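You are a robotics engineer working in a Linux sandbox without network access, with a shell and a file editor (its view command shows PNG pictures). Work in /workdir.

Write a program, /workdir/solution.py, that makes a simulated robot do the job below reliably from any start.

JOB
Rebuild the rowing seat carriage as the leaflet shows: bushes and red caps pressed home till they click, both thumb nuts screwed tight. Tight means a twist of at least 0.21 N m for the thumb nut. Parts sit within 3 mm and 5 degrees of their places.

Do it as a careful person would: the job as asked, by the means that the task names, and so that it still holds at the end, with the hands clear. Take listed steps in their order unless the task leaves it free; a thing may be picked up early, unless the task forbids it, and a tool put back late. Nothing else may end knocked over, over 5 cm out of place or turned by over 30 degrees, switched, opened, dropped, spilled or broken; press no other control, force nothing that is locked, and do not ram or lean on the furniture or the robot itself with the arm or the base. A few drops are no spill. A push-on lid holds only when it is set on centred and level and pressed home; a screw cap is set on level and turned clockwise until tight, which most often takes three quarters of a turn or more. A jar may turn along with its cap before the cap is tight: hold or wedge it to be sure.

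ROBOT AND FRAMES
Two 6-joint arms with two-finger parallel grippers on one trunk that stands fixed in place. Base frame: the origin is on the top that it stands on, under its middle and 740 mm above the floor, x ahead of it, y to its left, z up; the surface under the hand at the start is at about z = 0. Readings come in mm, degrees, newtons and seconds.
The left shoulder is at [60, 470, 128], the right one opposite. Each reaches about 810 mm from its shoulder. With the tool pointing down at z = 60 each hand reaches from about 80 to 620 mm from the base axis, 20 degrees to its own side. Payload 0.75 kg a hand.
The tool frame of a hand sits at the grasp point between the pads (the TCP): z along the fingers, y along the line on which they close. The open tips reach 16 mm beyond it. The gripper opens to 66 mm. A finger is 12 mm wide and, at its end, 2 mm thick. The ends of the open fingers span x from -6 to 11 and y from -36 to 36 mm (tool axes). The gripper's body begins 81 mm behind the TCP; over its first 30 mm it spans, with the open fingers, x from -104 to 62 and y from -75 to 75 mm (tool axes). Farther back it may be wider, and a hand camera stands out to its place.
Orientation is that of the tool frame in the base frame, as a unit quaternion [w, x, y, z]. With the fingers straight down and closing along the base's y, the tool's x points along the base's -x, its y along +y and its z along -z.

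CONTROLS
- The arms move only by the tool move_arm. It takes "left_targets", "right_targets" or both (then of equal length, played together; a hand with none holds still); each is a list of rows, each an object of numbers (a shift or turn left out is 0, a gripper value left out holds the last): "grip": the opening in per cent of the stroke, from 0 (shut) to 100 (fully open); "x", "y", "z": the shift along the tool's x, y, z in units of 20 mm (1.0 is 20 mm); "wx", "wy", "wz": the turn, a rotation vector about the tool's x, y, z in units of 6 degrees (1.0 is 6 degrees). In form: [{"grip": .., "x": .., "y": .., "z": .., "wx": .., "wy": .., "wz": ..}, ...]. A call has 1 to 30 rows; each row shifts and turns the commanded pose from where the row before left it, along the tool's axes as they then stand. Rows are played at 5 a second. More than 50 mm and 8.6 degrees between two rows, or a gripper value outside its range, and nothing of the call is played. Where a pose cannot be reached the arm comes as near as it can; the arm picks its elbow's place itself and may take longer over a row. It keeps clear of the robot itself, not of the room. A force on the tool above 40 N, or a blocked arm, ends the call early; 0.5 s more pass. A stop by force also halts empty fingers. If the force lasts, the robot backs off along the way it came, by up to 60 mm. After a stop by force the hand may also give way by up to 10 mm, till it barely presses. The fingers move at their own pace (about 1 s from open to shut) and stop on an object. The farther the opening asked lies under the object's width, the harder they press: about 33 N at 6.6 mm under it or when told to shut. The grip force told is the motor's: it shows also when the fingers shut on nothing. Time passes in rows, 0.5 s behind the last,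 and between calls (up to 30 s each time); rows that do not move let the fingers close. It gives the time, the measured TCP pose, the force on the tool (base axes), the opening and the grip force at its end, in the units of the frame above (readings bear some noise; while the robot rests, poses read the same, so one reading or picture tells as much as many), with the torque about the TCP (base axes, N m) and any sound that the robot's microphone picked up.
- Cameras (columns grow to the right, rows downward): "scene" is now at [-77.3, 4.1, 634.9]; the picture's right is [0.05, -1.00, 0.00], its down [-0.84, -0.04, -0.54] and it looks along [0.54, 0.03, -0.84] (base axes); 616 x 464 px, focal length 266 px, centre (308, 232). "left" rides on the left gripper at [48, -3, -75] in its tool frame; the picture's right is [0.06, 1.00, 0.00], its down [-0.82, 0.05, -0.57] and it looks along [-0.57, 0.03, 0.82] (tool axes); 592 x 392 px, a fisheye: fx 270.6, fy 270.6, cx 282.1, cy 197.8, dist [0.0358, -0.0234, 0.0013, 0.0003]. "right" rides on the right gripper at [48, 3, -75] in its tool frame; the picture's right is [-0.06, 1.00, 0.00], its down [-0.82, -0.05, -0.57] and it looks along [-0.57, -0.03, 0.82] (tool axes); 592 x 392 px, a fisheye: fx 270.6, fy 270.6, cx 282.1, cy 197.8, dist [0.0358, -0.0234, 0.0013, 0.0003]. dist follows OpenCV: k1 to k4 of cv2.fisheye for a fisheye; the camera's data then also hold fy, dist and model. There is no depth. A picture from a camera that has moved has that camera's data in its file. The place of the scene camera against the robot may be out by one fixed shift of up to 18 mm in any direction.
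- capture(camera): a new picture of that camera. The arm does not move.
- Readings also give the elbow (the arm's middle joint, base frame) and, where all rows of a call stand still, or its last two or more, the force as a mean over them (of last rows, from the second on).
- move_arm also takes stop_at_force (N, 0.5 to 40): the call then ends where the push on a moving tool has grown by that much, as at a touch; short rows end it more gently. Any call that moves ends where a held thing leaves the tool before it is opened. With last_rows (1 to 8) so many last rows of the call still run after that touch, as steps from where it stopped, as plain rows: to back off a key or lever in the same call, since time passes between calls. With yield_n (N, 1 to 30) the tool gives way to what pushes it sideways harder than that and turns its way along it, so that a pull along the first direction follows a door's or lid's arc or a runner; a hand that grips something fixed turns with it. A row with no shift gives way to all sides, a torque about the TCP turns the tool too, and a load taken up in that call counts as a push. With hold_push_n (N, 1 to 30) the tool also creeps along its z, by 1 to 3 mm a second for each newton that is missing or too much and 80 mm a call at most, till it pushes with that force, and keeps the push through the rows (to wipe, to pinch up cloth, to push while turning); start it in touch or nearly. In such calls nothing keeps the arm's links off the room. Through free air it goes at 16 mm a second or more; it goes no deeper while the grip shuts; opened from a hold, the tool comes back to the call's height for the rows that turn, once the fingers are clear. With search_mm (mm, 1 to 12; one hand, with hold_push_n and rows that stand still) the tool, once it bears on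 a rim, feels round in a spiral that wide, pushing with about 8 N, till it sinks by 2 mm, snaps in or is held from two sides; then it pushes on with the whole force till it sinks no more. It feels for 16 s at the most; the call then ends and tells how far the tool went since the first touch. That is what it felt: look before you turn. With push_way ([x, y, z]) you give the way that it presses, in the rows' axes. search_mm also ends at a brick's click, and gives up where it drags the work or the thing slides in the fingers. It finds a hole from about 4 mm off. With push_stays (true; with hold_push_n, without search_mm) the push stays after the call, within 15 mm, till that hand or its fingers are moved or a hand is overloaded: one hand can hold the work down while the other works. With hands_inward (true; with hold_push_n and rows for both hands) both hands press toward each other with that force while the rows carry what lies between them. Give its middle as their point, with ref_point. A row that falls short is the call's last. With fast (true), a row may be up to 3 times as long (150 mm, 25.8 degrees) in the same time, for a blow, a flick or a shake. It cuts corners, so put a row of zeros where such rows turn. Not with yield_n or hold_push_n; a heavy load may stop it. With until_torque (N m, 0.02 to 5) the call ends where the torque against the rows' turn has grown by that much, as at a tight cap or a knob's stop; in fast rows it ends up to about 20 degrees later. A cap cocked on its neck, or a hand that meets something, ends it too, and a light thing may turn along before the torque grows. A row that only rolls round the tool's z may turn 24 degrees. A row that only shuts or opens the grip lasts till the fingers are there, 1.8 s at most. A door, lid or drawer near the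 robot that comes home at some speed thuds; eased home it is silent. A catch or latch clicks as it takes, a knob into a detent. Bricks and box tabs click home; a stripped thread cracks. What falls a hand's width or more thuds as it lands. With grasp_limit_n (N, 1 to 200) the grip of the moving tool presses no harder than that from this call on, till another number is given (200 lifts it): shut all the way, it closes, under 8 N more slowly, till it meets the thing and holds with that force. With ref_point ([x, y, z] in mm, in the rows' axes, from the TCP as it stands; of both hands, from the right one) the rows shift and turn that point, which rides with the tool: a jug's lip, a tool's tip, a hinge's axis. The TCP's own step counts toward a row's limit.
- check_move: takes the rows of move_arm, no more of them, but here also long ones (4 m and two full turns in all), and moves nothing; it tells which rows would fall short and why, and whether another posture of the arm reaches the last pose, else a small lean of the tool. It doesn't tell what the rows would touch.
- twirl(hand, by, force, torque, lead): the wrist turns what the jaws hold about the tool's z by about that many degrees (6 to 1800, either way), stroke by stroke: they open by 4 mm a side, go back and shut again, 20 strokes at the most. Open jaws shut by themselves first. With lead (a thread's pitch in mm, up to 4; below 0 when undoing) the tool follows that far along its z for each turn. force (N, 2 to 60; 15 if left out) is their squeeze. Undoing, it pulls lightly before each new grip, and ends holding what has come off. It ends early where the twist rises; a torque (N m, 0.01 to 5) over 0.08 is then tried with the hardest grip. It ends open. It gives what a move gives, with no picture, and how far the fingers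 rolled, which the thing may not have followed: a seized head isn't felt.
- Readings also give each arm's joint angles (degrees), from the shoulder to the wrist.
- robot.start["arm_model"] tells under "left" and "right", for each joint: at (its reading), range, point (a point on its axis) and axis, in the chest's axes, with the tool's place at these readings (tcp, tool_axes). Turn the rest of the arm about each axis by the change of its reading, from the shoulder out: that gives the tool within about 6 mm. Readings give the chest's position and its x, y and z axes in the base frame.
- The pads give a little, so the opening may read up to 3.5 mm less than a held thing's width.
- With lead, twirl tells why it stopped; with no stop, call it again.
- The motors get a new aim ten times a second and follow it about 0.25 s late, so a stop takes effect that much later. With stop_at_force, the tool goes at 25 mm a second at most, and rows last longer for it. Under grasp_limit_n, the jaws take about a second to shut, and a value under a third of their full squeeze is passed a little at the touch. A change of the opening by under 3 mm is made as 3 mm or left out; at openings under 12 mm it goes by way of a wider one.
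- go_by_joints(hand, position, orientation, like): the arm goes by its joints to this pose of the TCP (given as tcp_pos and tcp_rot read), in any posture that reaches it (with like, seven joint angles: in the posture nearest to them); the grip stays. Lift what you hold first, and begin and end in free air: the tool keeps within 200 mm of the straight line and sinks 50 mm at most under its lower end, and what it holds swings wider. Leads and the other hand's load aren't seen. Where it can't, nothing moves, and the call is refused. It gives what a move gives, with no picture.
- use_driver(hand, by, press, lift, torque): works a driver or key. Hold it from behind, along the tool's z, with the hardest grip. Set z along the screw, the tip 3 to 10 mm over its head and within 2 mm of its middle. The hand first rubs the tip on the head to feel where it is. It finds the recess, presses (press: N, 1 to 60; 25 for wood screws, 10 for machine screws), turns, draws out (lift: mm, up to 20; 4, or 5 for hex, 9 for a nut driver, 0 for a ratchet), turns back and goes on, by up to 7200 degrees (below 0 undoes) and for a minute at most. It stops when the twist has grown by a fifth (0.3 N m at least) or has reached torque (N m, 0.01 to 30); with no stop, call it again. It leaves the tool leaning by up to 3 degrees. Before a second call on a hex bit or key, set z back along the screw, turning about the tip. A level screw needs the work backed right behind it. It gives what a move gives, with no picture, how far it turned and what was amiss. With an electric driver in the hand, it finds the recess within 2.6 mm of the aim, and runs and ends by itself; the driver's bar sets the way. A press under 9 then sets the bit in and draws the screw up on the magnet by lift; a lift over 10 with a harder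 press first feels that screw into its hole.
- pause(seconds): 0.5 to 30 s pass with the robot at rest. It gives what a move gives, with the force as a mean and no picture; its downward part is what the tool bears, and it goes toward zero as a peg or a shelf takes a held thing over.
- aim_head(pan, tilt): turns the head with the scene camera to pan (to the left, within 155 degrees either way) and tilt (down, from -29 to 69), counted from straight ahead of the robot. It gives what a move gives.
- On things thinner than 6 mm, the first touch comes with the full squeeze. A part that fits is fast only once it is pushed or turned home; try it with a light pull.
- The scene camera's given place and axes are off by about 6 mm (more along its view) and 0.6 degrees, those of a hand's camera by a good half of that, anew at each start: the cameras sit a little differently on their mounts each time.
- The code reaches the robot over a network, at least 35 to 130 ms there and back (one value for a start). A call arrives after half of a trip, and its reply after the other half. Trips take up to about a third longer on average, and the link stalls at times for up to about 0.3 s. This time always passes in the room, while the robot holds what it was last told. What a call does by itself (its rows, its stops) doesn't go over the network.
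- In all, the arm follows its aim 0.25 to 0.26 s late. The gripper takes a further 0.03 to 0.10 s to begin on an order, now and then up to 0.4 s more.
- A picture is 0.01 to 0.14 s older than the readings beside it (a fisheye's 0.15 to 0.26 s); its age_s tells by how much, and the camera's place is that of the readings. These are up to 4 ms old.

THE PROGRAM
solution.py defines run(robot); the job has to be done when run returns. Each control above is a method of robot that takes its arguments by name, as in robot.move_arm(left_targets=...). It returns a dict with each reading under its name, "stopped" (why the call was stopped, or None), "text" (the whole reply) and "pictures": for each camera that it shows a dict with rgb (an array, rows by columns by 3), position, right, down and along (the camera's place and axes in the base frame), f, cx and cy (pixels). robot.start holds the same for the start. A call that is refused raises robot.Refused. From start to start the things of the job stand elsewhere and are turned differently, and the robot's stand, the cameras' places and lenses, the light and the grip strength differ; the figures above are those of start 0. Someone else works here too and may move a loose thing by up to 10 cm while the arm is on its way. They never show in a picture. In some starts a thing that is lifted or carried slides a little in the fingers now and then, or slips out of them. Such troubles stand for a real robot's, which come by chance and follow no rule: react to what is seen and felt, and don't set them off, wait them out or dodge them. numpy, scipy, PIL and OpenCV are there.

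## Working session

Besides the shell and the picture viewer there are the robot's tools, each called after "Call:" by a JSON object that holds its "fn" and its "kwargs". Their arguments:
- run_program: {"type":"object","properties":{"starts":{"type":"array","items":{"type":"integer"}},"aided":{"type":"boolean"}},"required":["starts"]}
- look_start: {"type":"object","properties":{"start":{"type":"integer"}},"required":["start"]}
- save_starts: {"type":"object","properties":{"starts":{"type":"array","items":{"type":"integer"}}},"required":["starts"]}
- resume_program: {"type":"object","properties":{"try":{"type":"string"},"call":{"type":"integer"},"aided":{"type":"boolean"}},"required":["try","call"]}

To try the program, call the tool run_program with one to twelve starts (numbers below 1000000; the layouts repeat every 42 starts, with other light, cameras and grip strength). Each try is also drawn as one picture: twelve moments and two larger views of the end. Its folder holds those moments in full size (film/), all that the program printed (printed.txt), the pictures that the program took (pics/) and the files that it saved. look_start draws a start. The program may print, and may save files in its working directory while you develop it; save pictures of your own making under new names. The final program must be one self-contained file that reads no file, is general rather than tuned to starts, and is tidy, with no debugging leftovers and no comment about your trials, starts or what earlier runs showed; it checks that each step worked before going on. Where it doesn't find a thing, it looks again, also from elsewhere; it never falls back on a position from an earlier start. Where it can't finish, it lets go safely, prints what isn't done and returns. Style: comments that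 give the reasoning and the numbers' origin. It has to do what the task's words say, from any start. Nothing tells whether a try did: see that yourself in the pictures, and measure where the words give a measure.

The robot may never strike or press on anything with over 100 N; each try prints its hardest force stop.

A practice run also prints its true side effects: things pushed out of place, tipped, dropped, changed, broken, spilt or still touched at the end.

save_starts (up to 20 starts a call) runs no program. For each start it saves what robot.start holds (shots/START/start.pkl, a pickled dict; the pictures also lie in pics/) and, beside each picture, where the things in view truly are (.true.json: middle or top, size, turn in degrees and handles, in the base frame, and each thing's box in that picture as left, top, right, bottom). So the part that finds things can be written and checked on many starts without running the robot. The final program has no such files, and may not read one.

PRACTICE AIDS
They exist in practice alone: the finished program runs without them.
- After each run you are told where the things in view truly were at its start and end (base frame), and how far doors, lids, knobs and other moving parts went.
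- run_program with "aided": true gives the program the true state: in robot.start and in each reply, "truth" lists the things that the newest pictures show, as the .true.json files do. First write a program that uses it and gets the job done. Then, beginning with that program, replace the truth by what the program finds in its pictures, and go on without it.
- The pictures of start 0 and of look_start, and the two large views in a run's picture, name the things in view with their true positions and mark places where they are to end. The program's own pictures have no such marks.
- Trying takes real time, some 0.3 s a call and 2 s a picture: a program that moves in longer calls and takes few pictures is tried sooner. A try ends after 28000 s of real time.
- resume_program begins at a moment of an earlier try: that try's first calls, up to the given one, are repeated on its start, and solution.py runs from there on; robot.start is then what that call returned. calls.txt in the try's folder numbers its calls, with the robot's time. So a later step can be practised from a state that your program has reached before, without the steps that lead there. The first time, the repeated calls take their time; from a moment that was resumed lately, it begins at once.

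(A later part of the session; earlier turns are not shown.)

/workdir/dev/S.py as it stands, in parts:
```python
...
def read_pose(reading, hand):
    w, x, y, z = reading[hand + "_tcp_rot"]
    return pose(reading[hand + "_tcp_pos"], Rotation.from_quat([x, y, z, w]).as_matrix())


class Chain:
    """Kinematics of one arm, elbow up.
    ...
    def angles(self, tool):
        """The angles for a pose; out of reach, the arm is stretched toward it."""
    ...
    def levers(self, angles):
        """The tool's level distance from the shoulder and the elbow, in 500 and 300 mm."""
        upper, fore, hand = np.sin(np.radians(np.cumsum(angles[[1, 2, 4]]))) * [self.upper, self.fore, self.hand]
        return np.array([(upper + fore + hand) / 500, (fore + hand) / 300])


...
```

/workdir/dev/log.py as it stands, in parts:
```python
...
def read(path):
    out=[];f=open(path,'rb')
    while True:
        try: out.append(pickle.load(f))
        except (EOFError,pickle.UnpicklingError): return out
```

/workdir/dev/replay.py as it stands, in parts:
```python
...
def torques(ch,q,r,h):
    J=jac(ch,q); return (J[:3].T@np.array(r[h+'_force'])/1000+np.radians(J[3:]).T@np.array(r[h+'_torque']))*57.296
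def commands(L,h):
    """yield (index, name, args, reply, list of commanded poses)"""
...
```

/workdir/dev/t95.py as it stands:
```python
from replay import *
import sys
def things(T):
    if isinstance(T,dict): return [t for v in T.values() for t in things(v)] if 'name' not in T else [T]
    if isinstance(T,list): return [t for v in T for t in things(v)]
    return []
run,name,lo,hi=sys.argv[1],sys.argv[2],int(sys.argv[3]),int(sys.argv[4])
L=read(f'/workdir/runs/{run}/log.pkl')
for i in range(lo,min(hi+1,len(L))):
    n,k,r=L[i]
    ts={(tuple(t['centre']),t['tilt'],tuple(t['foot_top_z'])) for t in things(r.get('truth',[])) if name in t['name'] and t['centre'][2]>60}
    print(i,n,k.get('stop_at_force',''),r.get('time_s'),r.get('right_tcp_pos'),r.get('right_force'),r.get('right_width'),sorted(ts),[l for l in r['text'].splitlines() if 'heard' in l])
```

```bash
cd /workdir; for d in runs/02[34567]_start*; do awk '/STEP 10/,/STEP 11/' $d/notes.txt | grep -E "   grip|load side" | sed -E 's/^\[[^]]*\] +//; s/  +/ /g' | awk -v d=${d:5} '/grip/{printf "\n%s F=%s :",d,$3} /load/{gsub(/[][]/," "); printf " (%s z%s a%s w%s)",$4,$7,$8,$NF}'; done | sort -k2 | cut -c1-170; awk '/STEP 10/,/STEP 11/' runs/025_start48/notes.txt | cut -c1-200; cd dev; python3 t95.py 025_start48 "side plate" 385 415 | cut -c1-200
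```

```text
024_start32 F=26.80 : (0.78 z24.1 a0.2 w3.60) (0.91 z22.6 a-0.3 w3.60) (0.87 z22.4 a-0.3 w3.60) (0.84 z21.5 a-1.2 w3.60)
023_start21 F=27.00 : (0.84 z23.2 a1.5 w3.60) (0.94 z22.7 a1.3 w3.60) (0.98 z22.7 a1.1 w3.60) (0.90 z21.3 a2.3 w3.60)
026_start50 F=27.20 : (0.72 z24.3 a1.3 w3.60) (0.85 z24.1 a1.3 w3.60) (0.93 z24. a1.1 w3.60) (0.87 z22.5 a-0.6 w3.60)
027_start59 F=28.80 : (0.88 z23. a-0.8 w3.60) (0.91 z23. a-1. w3.60) (0.95 z22.4 a-1.1 w3.60) (0.86 z21.2 a-2.8 w3.60)
025_start41 F=30.00 : (0.76 z23.6 a1.3 w3.60) (0.95 z23.9 a1.1 w3.60) (0.91 z23.8 a0.9 w3.60) (0.84 z22.9 a0.5 w3.60)
025_start48 F=30.20 : (0.48 z19.2 a-1.3 w5.00) (0.82 z21.9 a9.4 w3.60) (0.85 z21.6 a9.2 w3.60) (0.81 z22. a8.5 w3.60)
027_start48 F=30.40 : (0.35 z20.8 a-0.4 w5.00) (0.25 z22.1 a0.1 w5.00) (0.20 z22.3 a-0.1 w5.00) (0.12 z22.6 a-0.1 w5.00) (0.21 z22.8 a0.3 w5.00) (0.20 z22.6 a0.2 w5.00) (
026_start41 F=30.40 : (0.72 z24.5 a0.1 w3.60) (0.85 z24.1 a0.4 w3.60) (0.94 z23.9 a0.2 w3.60) (0.81 z22.6 a-1. w3.60)
027_start56 F=32.00 : (0.76 z23.5 a-0.6 w3.60) (0.80 z23.2 a-0.6 w3.60) (0.87 z23.1 a-0.6 w3.60) (0.80 z21.8 a-1.5 w3.60)
023_start23 F=32.30 : (0.72 z22.9 a0.9 w3.60) (0.85 z22.9 a0.7 w3.60) (0.80 z23.2 a1.1 w3.60) (0.87 z22.3 a-0. w3.60)
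024_start36 F=32.30 : (0.76 z21.8 a-0.7 w3.50) (0.98 z21.8 a-0.4 w3.50) (0.87 z21.4 a-0.3 w3.50) (0.83 z19.8 a0.2 w3.60)
026_start53 F=32.40 : (0.87 z22.6 a0.3 w3.60) (0.83 z22.2 a0.6 w3.60) (0.94 z22.3 a0.4 w3.60) (0.92 z21.7 a0.7 w3.60)
023_start30 F=32.60 : (0.77 z21.9 a1.3 w3.50) (0.87 z21.6 a1.2 w3.50) (0.91 z20.9 a1.1 w3.50) (0.84 z20.2 a-0.2 w3.50)
025_start46 F=32.60 : (0.93 z23.7 a1.5 w3.50) (0.91 z23.6 a1.5 w3.50) (0.91 z23.7 a1.4 w3.50) (0.83 z23. a1.2 w3.50)
024_start33 F=32.70 : (0.76 z22. a-0.5 w3.50) (0.90 z21.7 a-0.9 w3.50) (0.86 z21.7 a-0.7 w3.50) (0.83 z20.5 a-1.6 w3.50)
024_start39 F=32.70 : (0.84 z22.3 a0.6 w3.50) (0.94 z22.5 a0.7 w3.50) (0.94 z21.9 a0.7 w3.50) (0.67 z21.7 a1.2 w3.50)
027_start45 F=32.80 : (0.84 z22.3 a1.3 w3.70) (0.88 z22. a0.2 w3.70) (0.86 z21.6 a0.2 w3.70) (0.89 z20.5 a-0.6 w3.70)
026_start51 F=32.80 : (0.86 z22.3 a0.8 w3.60) (0.87 z22.5 a1. w3.60) (0.95 z22.3 a1. w3.60) (0.88 z20.3 a-0.6 w3.60)
027_start62 F=32.80 : (0.91 z21.8 a1.4 w3.80) (0.64 z22. a1.4 w3.80) (0.65 z21.9 a1.3 w3.80) (0.57 z19.6 a-0.3 w3.50)
026_start38 F=32.90 : (0.72 z20.7 a-1.7 w3.60) (0.89 z21.2 a-1.7 w3.60) (0.92 z20.8 a-1.9 w3.60) (0.86 z20.1 a-0.8 w3.60)
026_start47 F=32.90 : (0.81 z22.5 a0.7 w3.60) (0.95 z22.5 a0.5 w3.60) (0.99 z22.3 a0.4 w3.60) (0.82 z20.9 a-0.2 w3.60)
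026_start51 F=32.90 : (0.82 z20. a1. w3.90)
024_start40 F=32.90 : (0.84 z22.1 a2.4 w3.50) (0.85 z21.8 a1.5 w3.50) (0.89 z21.7 a1.1 w3.50) (0.92 z20.9 a1.5 w3.50)
025_start27 F=32.90 : (0.85 z23. a-0.5 w3.70) (0.86 z23.1 a-0.7 w3.70) (0.84 z22.7 a-0.6 w3.70) (0.77 z21.7 a-1.3 w3.70)
023_start20 F=33.00 : (0.73 z22.7 a0.7 w3.60) (0.90 z22.5 a0.6 w3.60) (0.95 z22.5 a0.6 w3.60) (0.87 z21.4 a0.1 w3.60)
024_start34 F=33.00 : (0.75 z26.8 a-1.7 w3.60) (0.82 z26.9 a-1.9 w3.60) (0.81 z26.9 a-1.8 w3.60) (0.86 z26.2 a-2.5 w3.60)
026_start45 F=33.00 : (0.84 z22.1 a1.8 w3.70) (0.94 z21.6 a0.7 w3.70) (0.95 z21.5 a0.6 w3.70) (0.76 z20.3 a-0.9 w3.70)
025_start43 F=33.00 : (0.84 z24.5 a1.6 w3.60) (0.95 z24.4 a1.6 w3.60) (0.94 z24.2 a1.7 w3.60) (0.89 z22.9 a2.5 w3.60)
027_start63 F=33.00 : (0.87 z21.4 a1.4 w3.70) (0.96 z21.2 a1.4 w3.70) (0.96 z20.9 a1.3 w3.70) (0.86 z19.6 a2.1 w3.70)
027_start57 F=33.10 : (0.73 z22.3 a0.4 w3.50) (0.89 z22.4 a0.3 w3.50) (0.95 z21.5 a0.2 w3.50) (0.81 z20.6 a-1.4 w3.50)
026_start49 F=33.10 : (0.81 z21.1 a-1.1 w3.50) (0.85 z21. a-1.1 w3.50) (0.97 z20.9 a-1.1 w3.50) (0.91 z20.4 a-2.7 w3.50)
024_start27 F=33.10 : (0.86 z22.2 a-0.9 w3.70) (0.86 z22.3 a-1. w3.70) (0.88 z22.3 a-1. w3.70) (0.90 z21.5 a-2. w3.70)
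026_start52 F=33.10 : (0.88 z25. a-0. w3.60) (0.92 z24.8 a0.1 w3.60) (0.94 z24.5 a-0.1 w3.60) (0.92 z23.1 a0.5 w3.60)
026_start45 F=33.10 : (0.91 z22.9 a0.1 w3.70)
023_start25 F=33.10 : (0.92 z21.5 a1.8 w3.60) (1.00 z21. a1.7 w3.60) (0.93 z20.6 a1.7 w3.60) (0.98 z18.1 a3.1 w3.60) (0.88 z18.6 a2.9 w3.60)
026_start54 F=33.20 : (0.83 z22.4 a1.2 w3.60) (0.92 z22.4 a1.1 w3.60) (0.92 z22.3 a0.9 w3.60) (0.92 z20.9 a1.9 w3.60)
023_start28 F=33.20 : (0.89 z20.7 a-0.5 w3.60) (0.86 z20.3 a-0.3 w3.60) (0.90 z20. a-0.3 w3.60) (0.81 z19. a0.2 w3.60)
026_start42 F=33.20 : (0.90 z23.1 a0.7 w3.50) (0.94 z22.5 a1.1 w3.50) (0.94 z22.1 a0.8 w3.50) (0.84 z21.1 a1.8 w3.50)
024_start37 F=33.20 : (0.98 z20.6 a0.7 w3.60) (0.98 z20.6 a0.7 w3.60) (0.98 z20.3 a0.8 w3.60) (0.84 z19.4 a1. w3.60)
025_start33 F=33.30 : (0.77 z21.7 a-0.2 w3.50) (0.83 z21.5 a-0.4 w3.50) (0.82 z21.6 a-0.4 w3.50) (0.86 z20.8 a-2. w3.50)
024_start35 F=33.30 : (0.79 z23. a0.4 w3.60) (0.94 z23.2 a0.3 w3.60) (0.95 z22.9 a0.2 w3.60) (0.86 z22.3 a-2.1 w3.60)
027_start60 F=33.30 : (0.85 z21.6 a-0.5 w3.50) (0.91 z21.7 a-0.3 w3.50) (0.90 z21.7 a-0.5 w3.50) (0.87 z20.6 a0.5 w3.50)
023_start29 F=33.40 : (0.73 z21.9 a1.5 w3.70) (0.98 z21.7 a1.4 w3.70) (0.94 z21.8 a1.4 w3.70) (0.84 z20.3 a2.2 w3.70)
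026_start55 F=33.40 : (0.77 z21.1 a0.4 w3.60) (0.81 z21.4 a0.6 w3.60) (0.95 z21.3 a0.4 w3.60) (0.82 z20.6 a-0.2 w3.60)
027_start64 F=33.40 : (0.82 z24.9 a0.4 w3.70) (0.95 z24.6 a0.8 w3.70) (0.90 z24.3 a0.8 w3.70) (0.87 z22.8 a1.6 w3.70)
024_start25 F=33.40 : (0.91 z24.7 a1.4 w3.60) (0.93 z24.3 a1.3 w3.60) (0.92 z24.1 a1.2 w3.60) (0.88 z22.5 a2. w3.60)
027_start61 F=33.40 : (0.92 z22.8 a13. w3.50) (0.94 z22.7 a12.7 w3.50) (0.85 z22.8 a12.7 w3.50) (0.74 z21.8 a11.5 w3.50)
027_start53 F=33.50 : (0.81 z22.8 a0.4 w3.60) (0.90 z22.6 a0.4 w3.60) (0.92 z22.5 a0.3 w3.60) (0.91 z21.2 a1.5 w3.60)
027_start58 F=33.60 : (0.76 z23.1 a1.2 w3.70) (0.83 z23.1 a1. w3.70) (0.94 z23. a1. w3.70) (0.85 z22.2 a-0.4 w3.70)
025_start38 F=33.60 : (0.81 z21.5 a-1. w3.60) (0.90 z21.4 a-0.8 w3.60) (0.93 z20.9 a-0.9 w3.60) (0.91 z19.8 a-0.3 w3.60)
025_start44 F=33.60 : (0.88 z22.3 a0.9 w3.60) (0.92 z22.3 a0.9 w3.60) (0.96 z22.4 a1. w3.60) (0.86 z22. a0.7 w3.60)
[380 p91 t654] STEP 10 side plate
[382 p92 t658]    plate 0.97 [ 245.7 -410.     8.1] [-0.8  0.9 57.3] 51.85
[382 p92 t658]    sees side plate [ 245.7 -410.     8.1] 1 1.00;
[382 p92 t658] candidate plate 0.35 -90 0
[384 p93 t662]    near 0.57 [-3.3 -1.5  2.   0.6 -0.3  0.9]
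[384 p93 t662] TROUBLE the side plate is no longer where it was
[386 p94 t665] loose side plate [ 240. -404.] 0 1.00; push cap [ 237. -223.] 0 0.99; thumb nut [309.  74.] 0 0.92; thumb nut [ 142. -111.] 0 0.85; push cap [ 428. -167.] 0 0.75;
[388 p95 t668]    plate 0.97 [ 246.  -409.8    8.1] [-0.8  0.9 57.3] 51.90
[388 p95 t668]    sees side plate [ 246.  -409.8    8.1] 1 1.00;
[388 p95 t668] candidate plate 0.35 -90 0
[390 p96 t671]    near 0.65 [-4.2 -1.9  1.3  0.4 -0.7  1.1]
[391 p96 t673]    settle [-0.2  0.1 -0.9] [ 0.2  0.  -0.2]
[392 p96 t675]    reach [0.6 0.6 0.2] [ 1.  -1.1  0.4] [0.7, -1.3, 0.8] 
[393 p96 t676]    grip 3.60 30.20 [0.5, 0.3, 4.9]
[395 p97 t678]    load side plate 0.48 [  4.5 -55.6  19.2] [ -1.3  -4.3 -57.1] 5.00
[397 p98 t683]    load side plate 0.82 [ -0.8 -56.6  21.9] [  9.4  -1.4 -56.5] 3.60
[397 p98 t683]    frame right 1.00 30 [ 0.7  0.2  0.2  0.1 -0.1  0.1]
[398 p98 t686]    settle [-2.2 -1.2 -2.8] [ 0.5  1.1 -0.2]
[399 p99 t686]    load side plate 0.85 [ -0.8 -56.4  21.6] [  9.2  -1.8 -56.5] 3.60
[400 p99 t688]    settle [-4.2 -2.6 -2.2] [-0.1  1.2 -0. ]
[401 p99 t689]    settle [-0.2  1.6 -1.5] [0.9 0.2 0.1]
[402 p99 t690]    settle [ 1.3 -0.8 -1.6] [ 0.3 -0.2  0. ]
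[403 p99 t692]    settle [-1.2  0.1 -0.7] [0.5 0.5 0. ]
[404 p99 t693]    reach [ 0.6  0.9 -9.7] [ 1.2 -0.7  0.2] [-0.1, 1.7, -5.8] stopp
[405 p99 t695]    reach [ 0.4  0.8 -7.4] [ 1.5 -1.  -0.1] [-1.4, -2.5, -0.2] 
[406 p99 t697]    reach [ 0.7  1.3 -5.6] [ 1.3 -0.9  0. ] [4.4, 5.5, -1.1] 
[407 p99 t699]    reach [ 0.7  1.2 -5.4] [ 1.1 -0.9  0.2] [6.0, 8.3, -3.3] 
[408 p100 t699]    load side plate 0.81 [ -0.4 -56.8  22. ] [  8.5  -1.1 -56.7] 3.60
[411 p101 t702]    check 0.65 [ 0.6 -0.1  1.4 -1.2  0.   0.9]
[411 p101 t702]    check 0.63 [ 1.9 -1.3  6.9  0.2 -3.9 -0.2]
[414 p102 t709] loose push cap [ 237. -223.] 0 0.99; thumb nut [309.  74.] 0 0.92; thumb nut [ 142. -111.] 0 0.85;
[414 p102 t709] STEP 11 thumb nut
385 move_arm  665.0 [230.6, -467.3, 333.4] [-0.7, 0.8, -2.9] 17.2 [] []
386 capture  None None None None [] []
387 move_arm  667.5 [206.9, -419.6, 210.7] [1.9, -0.8, 1.5] 65.3 [] []
388 capture  None None None None [] []
389 move_arm  671.3 [284.1, -367.3, 64.4] [0.8, -0.4, 1.6] 16.8 [] []
390 capture  None None None None [] []
391 move_arm  673.2 [278.6, -370.6, 46.4] [1.2, 0.1, 1.3] 16.8 [] []
392 move_arm 8.0 675.4 [278.9, -370.9, 20.3] [0.7, -1.3, 0.8] 16.8 [] []
393 move_arm  676.5 [279.4, -369.8, 20.0] [0.5, 0.3, 4.9] 3.6 [] []
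394 move_arm  678.3 [279.4, -369.1, 73.0] [0.0, 0.0, -6.9] 5.0 [] []
395 capture  None None None None [] []
396 move_arm  682.7 [297.5, -86.5, 142.9] [-2.3, -4.8, -4.8] 3.6 [((238.0, -81.0, 136.0), 11, (104.0, 167.0))] []
397 capture  None None None None [((238.0, -81.0, 136.0), 11, (104.0, 167.0))] []
398 move_arm  686.2 [377.4, -86.0, 143.8] [-3.7, -3.1, -3.5] 3.6 [((319.0, -79.0, 134.0), 1, (121.0, 146.0))] []
399 capture  None None None None [((319.0, -79.0, 134.0), 1, (121.0, 146.0))] []
400 move_arm  687.8 [379.2, -84.7, 131.4] [-1.2, -1.0, -1.3] 3.6 [((321.0, -78.0, 121.0), 1, (109.0, 134.0))] []
401 move_arm  689.0 [375.4, -88.7, 129.8] [0.1, 1.6, -2.1] 3.6 [((317.0, -82.0, 120.0), 1, (108.0, 133.0))] []
402 move_arm  690.3 [374.2, -86.3, 129.5] [0.7, 0.2, -2.0] 3.6 [((316.0, -80.0, 121.0), 1, (109.0, 133.0))] []
403 move_arm  691.5 [376.3, -87.0, 129.3] [0.5, 0.6, -1.7] 3.6 [((318.0, -80.0, 120.0), 0, (109.0, 131.0))] []
404 move_arm 10 693.4 [375.0, -87.9, 114.2] [-0.1, 1.7, -5.8] 3.6 [((317.0, -81.0, 106.0), 2, (92.0, 120.0))] []
405 move_arm 10 694.9 [375.3, -87.4, 111.6] [-1.4, -2.5, -0.2] 3.6 [((317.0, -81.0, 104.0), 2, (89.0, 119.0))] []
406 move_arm 10 696.8 [375.0, -88.1, 110.5] [4.4, 5.5, -1.1] 3.6 [((316.0, -81.0, 103.0), 2, (89.0, 117.0))] []
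407 move_arm 10 698.8 [375.0, -88.2, 110.3] [6.0, 8.3, -3.3] 3.6 [((316.0, -81.0, 103.0), 2, (89.0, 117.0))] []
408 capture  None None None None [((316.0, -81.0, 103.0), 2, (89.0, 117.0))] []
409 move_arm  700.4 [375.1, -88.1, 110.4] [0.0, -1.4, -0.1] 15.5 [((316.0, -81.0, 102.0), 1, (90.0, 113.0))] []
410 move_arm  702.4 [377.9, -95.2, 179.8] [-0.5, 0.2, -1.8] 15.5 [((316.0, -81.0, 102.0), 1, (90.0, 113.0))] []
411 capture  None None None None [((316.0, -81.0, 102.0), 1, (90.0, 113.0))] []
412 go_by_joints  703.6 [377.8, -94.7, 180.4] [2.4, 2.6, 1.6] 15.5 [((316.0, -81.0, 102.0), 1, (90.0, 113.0))] []
413 move_arm  708.7 [229.2, -470.5, 329.6] [2.1, 0.8, 1.7] 15.5 [((316.0, -81.0, 102.0), 1, (90.0, 113.0))] []
414 capture  None None None None [((316.0, -81.0, 102.0), 1, (90.0, 113.0))] []
415 move_arm  713.2 [149.3, -115.2, 98.9] [-0.3, 0.1, 1.8] 66.0 [((316.0, -81.0, 102.0), 1, (90.0, 113.0))] []
```

```bash
cd /workdir/dev; cat > t97.py <<'E'
from replay import *
import glob,pickle
rows=[]
for d in sorted(glob.glob('/workdir/runs/02[67]_start*')):
    L=read(d+'/log.pkl'); ch=Chain(L[0][2],'right'); sure=False
    for i,n,k,r,path in commands(L,'right'):
        if 'refused' in r: continue
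        if n=='go_by_joints': sure=True
        if r.get('stopped') or 'hold_push_n' in k or 'out of reach' in r['text']: sure=False
        if sure and n=='move_arm' and r['right_force'][2]>15 and k.get('stop_at_force',0)>30:
            q=ch.angles(read_pose(r,'right')); qc=ch.angles(path[-1])
            rows.append((d[-11:],q,qc-q,torques(ch,q,r,'right'),r['right_force'],r['right_torque'],ch.levers(q)))
pickle.dump(rows,open('/workdir/tmp/push.pkl','wb'))
for r in rows[:60]: print(r[0],r[1].round(0),r[2].round(2),r[3].round(2),r[4],r[5])
E
python3 t97.py; python3 - <<'E'
import json,glob
for n in range(42):
    for f in sorted(glob.glob(f'/workdir/shots/{n}/pics/*scene*.true.json'))[:1]:
        T=json.load(open(f)); T=T if isinstance(T,list) else next(v for v in T.values() if isinstance(v,list))
        print(n,[(t.get('centre') or t.get('middle'),t.get('tilt')) for t in T if 'side plate' in t['name']],end='; ')
E
```

```text
026_start38 [ 63.  43.  56.   3.  81. 152.] [ 0.2   1.79  0.88  0.19 -1.44 -0.05] [ -0.21 -12.95  -5.7    0.02   1.79  -0.02] [-3.0, -7.3, 26.4] [-0.26, 0.01, 0.03]
026_start38 [66. 32. 72.  4. 76. 98.] [-0.14  1.56  1.44 -0.14 -2.2   0.37] [  0.72 -11.21  -4.51   0.5    2.2   -0.05] [-5.0, -8.5, 25.5] [-0.23, 0.09, 0.07]
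026_start41 [ 60.  49.  45.  -2.  85. 150.] [ 0.08  1.87  0.62  0.1  -1.53  0.42] [ -0.6  -13.82  -6.24  -0.32   1.63  -0.06] [-2.4, -6.5, 26.8] [-0.25, 0.24, 0.05]
026_start41 [59. 27. 80. -2. 73.  3.] [ 0.2   1.95  1.29 -0.31 -2.33  0.14] [ -0.12 -13.46  -5.64  -0.01   2.82  -0.14] [-5.6, -10.2, 33.2] [-0.21, 0.45, 0.13]
026_start42 [ 59.  48.  46.   2.  84. 153.] [ 0.17  1.64  0.65 -0.09 -1.09  0.02] [ -0.17 -10.92  -4.66   0.09   1.51  -0.03] [-3.2, -6.2, 21.2] [-0.15, 0.11, 0.04]
026_start42 [ 59.  48.  47.   2.  84. 153.] [ 0.16  2.58  1.05  0.33 -0.93  0.03] [ -0.68 -14.99  -6.95   0.07   1.55  -0.02] [-2.4, -6.7, 29.0] [-0.15, 0.23, 0.03]
026_start42 [ 49.  26.  83.   3.  70. -38.] [-0.09  2.29  1.08  0.18 -1.82 -0.1 ] [ -0.03 -14.28  -6.57   0.2    2.56   0.04] [-6.8, -8.2, 35.8] [-0.42, 0.29, -0.01]
026_start42 [57. 26. 82.  4. 73.  5.] [-0.12  1.97  0.75 -0.33 -1.17  0.01] [  0.01 -12.62  -6.77   0.22   1.53   0.11] [-3.4, -5.1, 31.0] [-0.32, 0.0, -0.09]
026_start45 [  59.   50.   43.    0.   89. -151.] [-0.67  1.59  1.53 -0.33 -2.45  0.44] [ -0.16 -13.03  -4.72  -0.02   2.81   0.03] [-5.7, -9.9, 25.8] [-0.24, 0.15, -0.03]
026_start45 [  59.   50.   44.    0.   89. -151.] [-0.67  2.86  1.9  -0.27 -1.9   0.44] [  0.21 -17.89  -8.08   0.11   2.15  -0.03] [-4.7, -7.1, 34.7] [-0.11, 0.08, 0.03]
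026_start47 [ 59.  50.  44.  -1.  87. 148.] [-0.51  1.25  1.23  0.06 -1.24 -0.03] [ -0.86 -14.19  -6.77  -0.34   1.3   -0.06] [-1.2, -5.3, 27.3] [-0.12, 0.22, 0.05]
026_start47 [61. 38. 63.  1. 80. 93.] [-0.07  1.6   0.58 -0.09 -1.61  0.09] [  0.14 -10.14  -3.48   0.16   2.38  -0.04] [-5.1, -9.1, 22.0] [-0.15, 0.18, 0.04]
026_start47 [58. 28. 80. -1. 75.  6.] [ 0.21  1.93  1.36 -0.12 -2.22  0.09] [  0.   -14.14  -6.48  -0.02   2.62  -0.04] [-5.3, -8.5, 34.9] [-0.23, 0.28, 0.03]
026_start49 [ 59.  49.  45.   1.  86. 149.] [-0.18  1.66  0.81  0.03 -1.21 -0.32] [  0.09 -12.48  -5.47  -0.11   1.6   -0.01] [-3.8, -6.1, 24.1] [-0.25, -0.09, 0.01]
026_start49 [61. 37. 65.  2. 78. 96.] [-0.24  2.21  0.71  0.11 -1.55 -0.45] [  0.48 -14.32  -6.33   0.49   2.2    0.  ] [-5.3, -7.9, 30.9] [-0.24, 0.3, 0.01]
026_start49 [57. 27. 80.  1. 75.  4.] [ 0.38  2.08  1.29  0.01 -2.25  0.5 ] [ -0.01 -13.63  -5.57  -0.06   3.03   0.05] [-6.6, -10.4, 33.7] [-0.45, 0.06, -0.04]
026_start50 [ 59.  48.  46.   2.  84. 153.] [ 0.18  1.62  0.89 -0.13 -1.35  0.36] [ -0.26 -10.57  -4.38   0.04   1.55  -0.03] [-3.3, -6.8, 20.4] [-0.13, 0.13, 0.04]
026_start50 [ 59.  48.  46.   2.  83. 152.] [ 0.14  2.62  1.37 -0.16 -1.01  0.4 ] [ -0.59 -16.53  -8.06   0.02   1.28  -0.06] [-2.0, -5.9, 31.7] [-0.2, 0.21, 0.07]
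026_start50 [ 49.  26.  83.   2.  69. -37.] [-0.24  2.31  1.08 -0.19 -2.04 -0.1 ] [  0.75 -13.89  -6.11   0.38   2.63   0.03] [-8.7, -7.7, 34.6] [-0.51, 0.27, -0.01]
026_start50 [58. 27. 80.  1. 73.  9.] [-0.22  1.67  1.24 -0.14 -2.05 -0.09] [  0.74 -12.55  -5.92   0.56   2.1   -0.08] [-5.9, -6.7, 30.7] [-0.14, 0.32, 0.08]
026_start51 [ 60.  49.  46.  -1.  84. 155.] [ 0.01  1.98  0.97 -0.18 -1.97  0.18] [ -0.11 -14.18  -5.91  -0.01   2.11  -0.05] [-4.6, -8.4, 27.6] [-0.18, 0.27, 0.05]
026_start51 [ 60.  48.  46.  -1.  84. 155.] [ 0.04  3.09  1.09 -0.23 -1.66  0.13] [ -0.4  -16.02  -5.88  -0.11   3.05  -0.09] [-6.8, -13.3, 31.1] [-0.07, 0.25, 0.09]
026_start51 [ 63.  37.  65.  -1.  77. 111.] [ 0.04  2.08  0.74 -0.16 -1.65  0.04] [  0.26 -13.64  -5.63   0.1    2.33  -0.02] [-5.4, -9.3, 29.4] [-0.23, 0.19, 0.02]
026_start51 [ 63.  36.  63.  -1.  79. 113.] [ 0.12  2.11  0.98 -0.1  -1.53  0.29] [  0.26 -14.51  -6.92   0.16   1.87  -0.02] [-4.2, -7.0, 31.0] [-0.29, 0.3, 0.02]
026_start51 [59. 27. 81. -1. 73.  8.] [-0.25  1.99  0.94 -0.28 -1.93 -0.15] [  0.08 -13.31  -5.99   0.01   2.44  -0.04] [-5.5, -8.7, 32.7] [-0.28, 0.23, 0.04]
026_start52 [ 56.  40.  62.   0.  80. 145.] [ 0.04  2.15  0.73  0.05 -1.55 -0.37] [  0.23 -13.93  -5.93   0.14   2.23   0.07] [-5.8, -7.5, 29.6] [-0.19, 0.13, -0.07]
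026_start53 [ 65.  44.  54.  -0.  81. 154.] [ 0.04  2.1   0.46  0.03 -0.76 -0.24] [ -0.26 -13.81  -6.66  -0.07   1.35   0.04] [-2.1, -5.4, 27.8] [-0.21, 0.15, -0.04]
026_start54 [ 60.  49.  45.  -1.  85. 147.] [-0.6   2.08  0.03  0.26 -0.54  0.15] [  0.19 -12.71  -5.7    0.16   1.54  -0.01] [-3.6, -5.4, 24.7] [-0.18, 0.3, 0.01]
026_start55 [ 60.  49.  45.  -1.  85. 148.] [ 0.22  1.65  1.44 -0.33 -1.52 -0.38] [ -0.6  -13.48  -6.15  -0.15   1.5    0.01] [-2.4, -6.2, 26.0] [-0.17, 0.27, -0.01]
026_start55 [ 60.  49.  45.  -1.  85. 148.] [ 0.18  2.64  2.07 -0.32 -1.46 -0.28] [ -0.54 -17.55  -8.84  -0.02   1.15   0.03] [-1.5, -4.4, 33.7] [-0.17, 0.43, -0.03]
026_start55 [62. 37. 64.  1. 78. 94.] [-0.31  1.96  1.01 -0.28 -2.05 -0.37] [  0.47 -13.58  -5.29   0.37   2.64  -0.  ] [-6.3, -10.0, 29.3] [-0.24, 0.27, 0.01]
026_start55 [59. 27. 80. -1. 74.  1.] [ 0.11  2.03  1.54 -0.23 -2.    0.5 ] [ -0.2  -14.4   -6.94  -0.01   2.34  -0.02] [-4.5, -8.2, 35.3] [-0.16, 0.37, 0.01]
027_start45 [  59.   50.   44.   -1.   88. -150.] [-0.91  2.28  0.51  0.21 -1.43  0.21] [ -0.19 -13.28  -5.76  -0.19   1.85  -0.02] [-3.5, -6.6, 25.9] [-0.18, 0.04, 0.02]
027_start45 [  59.   50.   44.   -0.   88. -151.] [-0.98  3.37  0.58  0.01 -1.27  0.06] [ -0.5  -15.63  -6.28  -0.26   2.62   0.06] [-5.1, -10.1, 30.5] [-0.17, 0.03, -0.06]
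027_start45 [  59.   50.   44.   -0.   88. -151.] [-0.96  2.2   0.11  0.02 -1.22  0.34] [ -0.19 -13.01  -5.68  -0.12   1.79  -0.  ] [-3.3, -6.2, 25.4] [-0.19, 0.09, 0.0]
027_start45 [  59.   50.   44.   -1.   88. -150.] [-1.19  3.23  0.5   0.18 -1.2   0.17] [ -0.02 -15.59  -6.4   -0.13   2.53  -0.02] [-5.3, -9.0, 30.5] [-0.23, 0.07, 0.02]
027_start45 [  59.   50.   43.   -1.   89. -150.] [-1.34  2.04  0.34 -0.04 -1.43  0.07] [ -0.26 -12.99  -5.67  -0.19   1.81  -0.03] [-3.1, -6.2, 25.4] [-0.22, 0.08, 0.03]
027_start45 [  59.   50.   43.   -1.   89. -150.] [-1.51  2.92  1.11 -0.03 -1.47 -0.34] [  0.51 -17.2   -7.97   0.23   1.87   0.05] [-4.6, -5.6, 33.3] [-0.1, 0.14, -0.05]
027_start45 [ 49.  28.  81.  -0.  74. -40.] [-1.26  2.79  0.69 -0.17 -2.17  0.61] [ -0.06 -13.93  -5.19   0.13   3.54  -0.04] [-8.9, -10.6, 35.2] [-0.23, 0.49, 0.03]
027_start45 [57. 28. 79.  1. 77.  3.] [-0.01  2.09  1.48 -0.32 -2.36  0.26] [  0.24 -14.54  -6.28   0.2    3.12   0.01] [-6.7, -9.3, 36.3] [-0.29, 0.17, 0.0]
027_start48 [ 59.  50.  44.  -1.  87. 152.] [ 0.02  0.2   4.34 -0.51 -2.88  0.2 ] [ -0.33 -13.79  -6.2   -0.01   1.69  -0.07] [-2.8, -6.1, 26.8] [-0.16, 0.36, 0.06]
027_start53 [ 65.  44.  54.  -1.  82. 155.] [-0.41  1.57  1.65 -0.07 -1.84  0.52] [ -0.9  -14.58  -7.14  -0.28   1.35  -0.07] [-0.7, -5.8, 29.3] [-0.15, 0.31, 0.06]
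027_start56 [ 59.  48.  46.   1.  84. 149.] [-0.23  1.39  0.88 -0.06 -1.23  0.07] [  0.55 -11.62  -5.29   0.27   1.28   0.01] [-3.9, -4.6, 22.4] [-0.23, 0.12, -0.01]
027_start56 [ 59.  48.  46.   1.  83. 149.] [-0.26  2.5   1.58 -0.36 -0.87  0.55] [  0.69 -16.47  -8.26   0.35   1.01  -0.08] [-3.5, -3.8, 31.4] [-0.2, 0.15, 0.09]
027_start56 [ 50.  26.  83.   0.  69. -39.] [ 0.07  2.47  1.05  0.01 -1.95  0.12] [  0.01 -14.31  -6.28   0.19   2.83  -0.01] [-7.5, -9.1, 36.1] [-0.45, 0.61, 0.02]
027_start56 [59. 26. 81.  0. 72.  9.] [-0.29  2.02  1.39 -0.38 -2.22  0.37] [  0.53 -14.58  -6.65   0.32   2.6   -0.11] [-6.7, -9.1, 35.9] [-0.27, 0.34, 0.11]
027_start57 [ 56.  39.  63.   1.  77. 148.] [ 0.25  1.89  0.75  0.02 -1.28  0.27] [ -0.26 -12.78  -6.04  -0.1    1.46  -0.04] [-3.1, -5.8, 26.9] [-0.26, 0.12, 0.04]
027_start57 [ 59.  28.  79.   2.  72. 104.] [ 0.15  1.76  1.18 -0.41 -2.02  0.37] [  0.21 -12.89  -5.65   0.25   2.29  -0.07] [-5.4, -8.7, 30.8] [-0.28, 0.25, 0.08]
027_start58 [ 64.  34.  70.  -4.  74. 152.] [ 0.16  1.99  1.42  0.12 -1.73  0.12] [ -0.21 -14.77  -6.99  -0.13   1.87  -0.07] [-3.5, -7.7, 32.7] [-0.17, 0.51, 0.05]
027_start58 [ 66.  25.  83.  -2.  70. 106.] [-0.09  1.98  1.42  0.06 -2.53 -0.31] [ -0.13 -14.09  -6.06  -0.2    2.67  -0.08] [-4.8, -11.7, 34.9] [-0.24, 0.2, 0.07]
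027_start59 [ 60.  49.  45.  -1.  85. 151.] [-0.75  1.51  1.47 -0.17 -2.06  0.47] [ -0.42 -13.15  -5.36  -0.01   2.16  -0.08] [-3.8, -8.3, 25.8] [-0.22, 0.4, 0.08]
027_start59 [62. 37. 65.  0. 78. 97.] [-0.09  1.74  0.81 -0.08 -2.06 -0.26] [  0.58 -11.33  -3.85   0.36   2.7   -0.04] [-6.5, -10.0, 24.8] [-0.26, 0.28, 0.04]
027_start60 [ 60.  49.  45.  -1.  83. 149.] [-0.14  1.46  1.66  0.12 -2.04  0.02] [  0.39 -14.09  -6.42   0.03   1.52   0.03] [-4.2, -5.6, 27.1] [-0.3, 0.1, -0.04]
027_start60 [63. 37. 64. -1. 77. 99.] [ 0.16  1.63  1.44 -0.13 -2.35  0.5 ] [ -0.06 -13.8   -5.75   0.04   2.33  -0.08] [-4.6, -9.6, 29.6] [-0.22, 0.35, 0.08]
027_start60 [59. 25. 83. -1. 69.  6.] [ 0.12  2.05  1.46 -0.24 -2.04  0.27] [ -0.27 -13.96  -6.36  -0.26   2.45   0.05] [-5.3, -9.7, 34.7] [-0.48, 0.19, -0.06]
027_start61 [ 60.  50.  45.  -1.  86. 153.] [ 0.06  1.84  0.41  0.23 -1.02 -0.7 ] [  0.07 -13.36  -5.76  -0.04   1.84   0.03] [-4.1, -6.5, 26.0] [-0.26, 0.13, -0.03]
027_start61 [ 63.  37.  62.  -1.  80. 111.] [ 0.24  1.9   0.85 -0.09 -1.11 -0.29] [ -0.17 -12.59  -6.25  -0.04   1.39   0.02] [-2.4, -5.2, 26.8] [-0.2, 0.24, -0.03]
027_start62 [ 59.  50.  44.  -0.  86. 145.] [ 0.28  1.92  0.97 -0.03 -1.6  -0.22] [ -0.11 -12.19  -4.61   0.     2.28  -0.  ] [-5.1, -8.9, 23.8] [-0.13, 0.14, 0.0]
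027_start62 [ 59.  49.  45.  -0.  86. 145.] [ 0.22  3.18  1.07 -0.15 -1.07  0.44] [ -0.09 -16.68  -7.14  -0.07   2.21  -0.08] [-5.1, -9.1, 32.1] [-0.06, 0.06, 0.08]
027_start62 [62. 38. 64.  0. 80. 95.] [ 0.19  1.93  1.02 -0.24 -1.81 -0.5 ] [  0.11 -12.1   -4.99   0.17   2.14   0.03] [-4.6, -8.0, 26.1] [-0.14, 0.19, -0.03]
0 [([385.0, -385.0, 26.0], 13)]; 1 [([416.0, -518.0, 22.0], 6)]; 2 [([403.0, -436.0, 20.0], 6)]; 3 [([430.0, -360.0, 25.0], 0)]; 4 [([363.0, -373.0, 23.0], 10)]; 5 [([365.0, -420.0, 22.0], 6)]; 6 [([243.0, -410.0, 11.0], 0)]; 7 [([289.0, -448.0, 19.0], 7)]; 8 [([491.0, -429.0, 20.0], 9)]; 9 [([299.0, -437.0, 19.0], 5)]; 10 [([400.0, -451.0, 24.0], 7)]; 11 [([326.0, -433.0, 20.0], 7)]; 12 [([516.0, -389.0, 25.0], 14)]; 13 [([377.0, -300.0, 24.0], 7)]; 14 [([402.0, -334.0, 25.0], 0)]; 15 [([448.0, -487.0, 20.0], 6)]; 16 [([356.0, -416.0, 24.0], 6)]; 17 [([433.0, -353.0, 25.0], 0)]; 18 [([442.0, -330.0, 25.0], 0)]; 19 [([396.0, -281.0, 26.0], 4)]; 20 [([426.0, -370.0, 24.0], 7)]; 21 [([495.0, -409.0, 22.0], 8)]; 22 [([451.0, -411.0, 21.0], 10)]; 23 [([332.0, -416.0, 22.0], 6)]; 24 [([329.0, -381.0, 19.0], 8)]; 25 [([435.0, -380.0, 25.0], 0)]; 26 [([468.0, -370.0, 24.0], 7)]; 27 [([444.0, -386.0, 25.0], 0)]; 28 [([442.0, -330.0, 25.0], 0)]; 29 [([434.0, -414.0, 22.0], 6)]; 30 [([464.0, -417.0, 21.0], 8)]; 31 [([365.0, -417.0, 22.0], 6)]; 32 [([426.0, -319.0, 25.0], 0)]; 33 [([382.0, -403.0, 23.0], 8)]; 34 [([300.0, -429.0, 21.0], 5)]; 35 [([382.0, -288.0, 25.0], 0)]; 36 [([333.0, -406.0, 25.0], 0)]; 37 [([393.0, -396.0, 24.0], 8)]; 38 [([430.0, -411.0, 22.0], 7)]; 39 [([415.0, -446.0, 19.0], 8)]; 40 [([359.0, -426.0, 20.0], 8)]; 41 [([448.0, -446.0, 20.0], 5)]; 
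```

```bash
cd /workdir; sed -n 1,91p src/10_base.py; cat dev/ed.py; cat dev/log.py; cat dev/x8.py
```

```text
"""Rebuild the rowing seat carriage as its leaflet shows."""
import re
from collections import namedtuple
from contextlib import suppress
from copy import copy
from functools import cache, cached_property
from itertools import combinations, product, repeat

import cv2
import numpy as np
from scipy.spatial.transform import Rotation

X, Y, Z = np.eye(3)


# ------------------------------------------------------------------ geometry
# Lengths are in mm and angles in degrees. A pose is a 4 x 4 matrix; a step is
# six numbers, a shift and a rotation vector, both in the parent's axes.

def turn(vector):
    return cv2.Rodrigues(np.radians(vector, dtype=float))[0]


def turn_of(axes):
    return np.degrees(cv2.Rodrigues(np.ascontiguousarray(axes))[0].ravel())


def pose(position=(0, 0, 0), axes=np.eye(3)):
    result = np.eye(4)
    result[:3, :3], result[:3, 3] = axes, position
    return result


def invert(place):
    return pose(-place[:3, 3] @ place[:3, :3], place[:3, :3].T)


def carry(place, points):
    return np.asarray(points, float) @ place[:3, :3].T + place[:3, 3]


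def nudge(place, step):
    return pose(place[:3, 3] + step[:3], turn(step[3:]) @ place[:3, :3])


def shifted(place, shift):
    return pose(place[:3, 3] + shift, place[:3, :3])


def step_to(goal, place):
    return np.r_[goal[:3, 3] - place[:3, 3], turn_of(goal[:3, :3] @ place[:3, :3].T)]


def length(vector):
    return np.linalg.norm(vector, axis=-1)


def unit(vector):
    return vector / (length(vector)[..., None] + 1e-12)


def heading(vector):
    return np.degrees(np.arctan2(vector[1], vector[0]))


def wrap(angle):
    return (angle + 180) % 360 - 180


def off_upright(axis):
    return np.degrees(np.arccos(np.clip(axis[2], -1, 1)))


def ramp(value, zero, one):
    return np.clip((value - zero) / (one - zero), 0, 1)


def spokes(count):
    """Level unit vectors, evenly spread round the circle."""
    angle = np.arange(count) * 2 * np.pi / count
    return np.c_[np.cos(angle), np.sin(angle), 0 * angle]


def slopes(place_of, state):
    """How the pose place_of(state) changes with each entry of the state."""
    here = place_of(state)
    return np.array([step_to(place_of(state + d), here) for d in 0.05 * np.eye(len(state))]).T / 0.05


class Trouble(Exception):
    """A step cannot be done as things stand."""
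def sub(f,a,b):
    f='/workdir/src/'+f.removesuffix('.py')+'.py' if '/' not in f else f
    s=open(f).read(); assert s.count(a)==1,(f,a,s.count(a)); open(f,'w').write(s.replace(a,b))
def between(f,a,b,new):
    f='/workdir/src/'+f.removesuffix('.py')+'.py' if '/' not in f else f
    s=open(f).read(); i=s.index(a); j=s.index(b,i) if b else len(s); open(f,'w').write(s[:i]+new+s[j:])
import pickle,time
class Log:
    """Records every call and reply of a practice run."""
    def __init__(s,robot):
        s.r=robot; s.start=robot.start; s.Refused=robot.Refused; s.f=open('log.pkl','wb'); pickle.dump(('start',{},robot.start),s.f)
        s.n=0; s.t=0; s.pics=0; s.truth=None
    def __getattr__(s,n):
        f=getattr(s.r,n)
        def g(**k):
            try: r=f(**k)
            except s.Refused as e:
                s.n+=1; pickle.dump((n,k,{'refused':str(e)}),s.f); raise
            s.n+=1; s.t=r.get('time_s',s.t); s.pics+=n=='capture'; s.truth=r.get('truth')
            pickle.dump((n,k,r),s.f); s.f.flush(); return r
        return g
def read(path):
    out=[];f=open(path,'rb')
    while True:
        try: out.append(pickle.load(f))
        except (EOFError,pickle.UnpicklingError): return out
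# forced drops: the fingers open a little in the middle of a carry
import random
_do,_play=Job.do,Arm.play
_plan={}
def _do2(job,step):
    r=_plan.setdefault('r',random.Random(int(abs(job.robot.start['left_tcp_pos'][0])*1000+job.robot.start['right_tcp_pos'][1]*10)))
    _plan['armed']=r.random()<DROP.get(step.kind.name,.5); _plan['skip']=r.choice([0,0,1])*(step.kind is PLATE)
    _do(job,step)
def _play2(h,rows,**o):
    if _plan.get('armed') and h.load is not None and not o and len(rows)>=(5 if h.load.kind is PLATE else 8):
        if _plan['skip']: _plan['skip']-=1; return _play(h,rows,**o)
        _plan['armed']=False; i=_plan['r'].randrange(1,min(len(rows),28)-1); rows=[dict(w) for w in rows[:i+2]]
        rows[i]['grip']=min((h.width+12)/.66,100)
        h.robot.move_arm(**{h.hand+'_targets':rows}); r=h.robot.move_arm(**{h.hand+'_targets':[{'grip':0}]})
        r['stopped']='the held thing left the tool'; h.note(r); h.lose_command(); say('DROP',h.load.kind.name,h.carried.middle); return False
    return _play(h,rows,**o)
Job.do,Arm.play=_do2,_play2
DROP={'side plate':0,'spacer ring':.35,'guide roller':.35,'spacer sleeve':.4,'thumb nut':.7,'push cap':.7,'bronze bush':.6,'seat roller':.6}
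```

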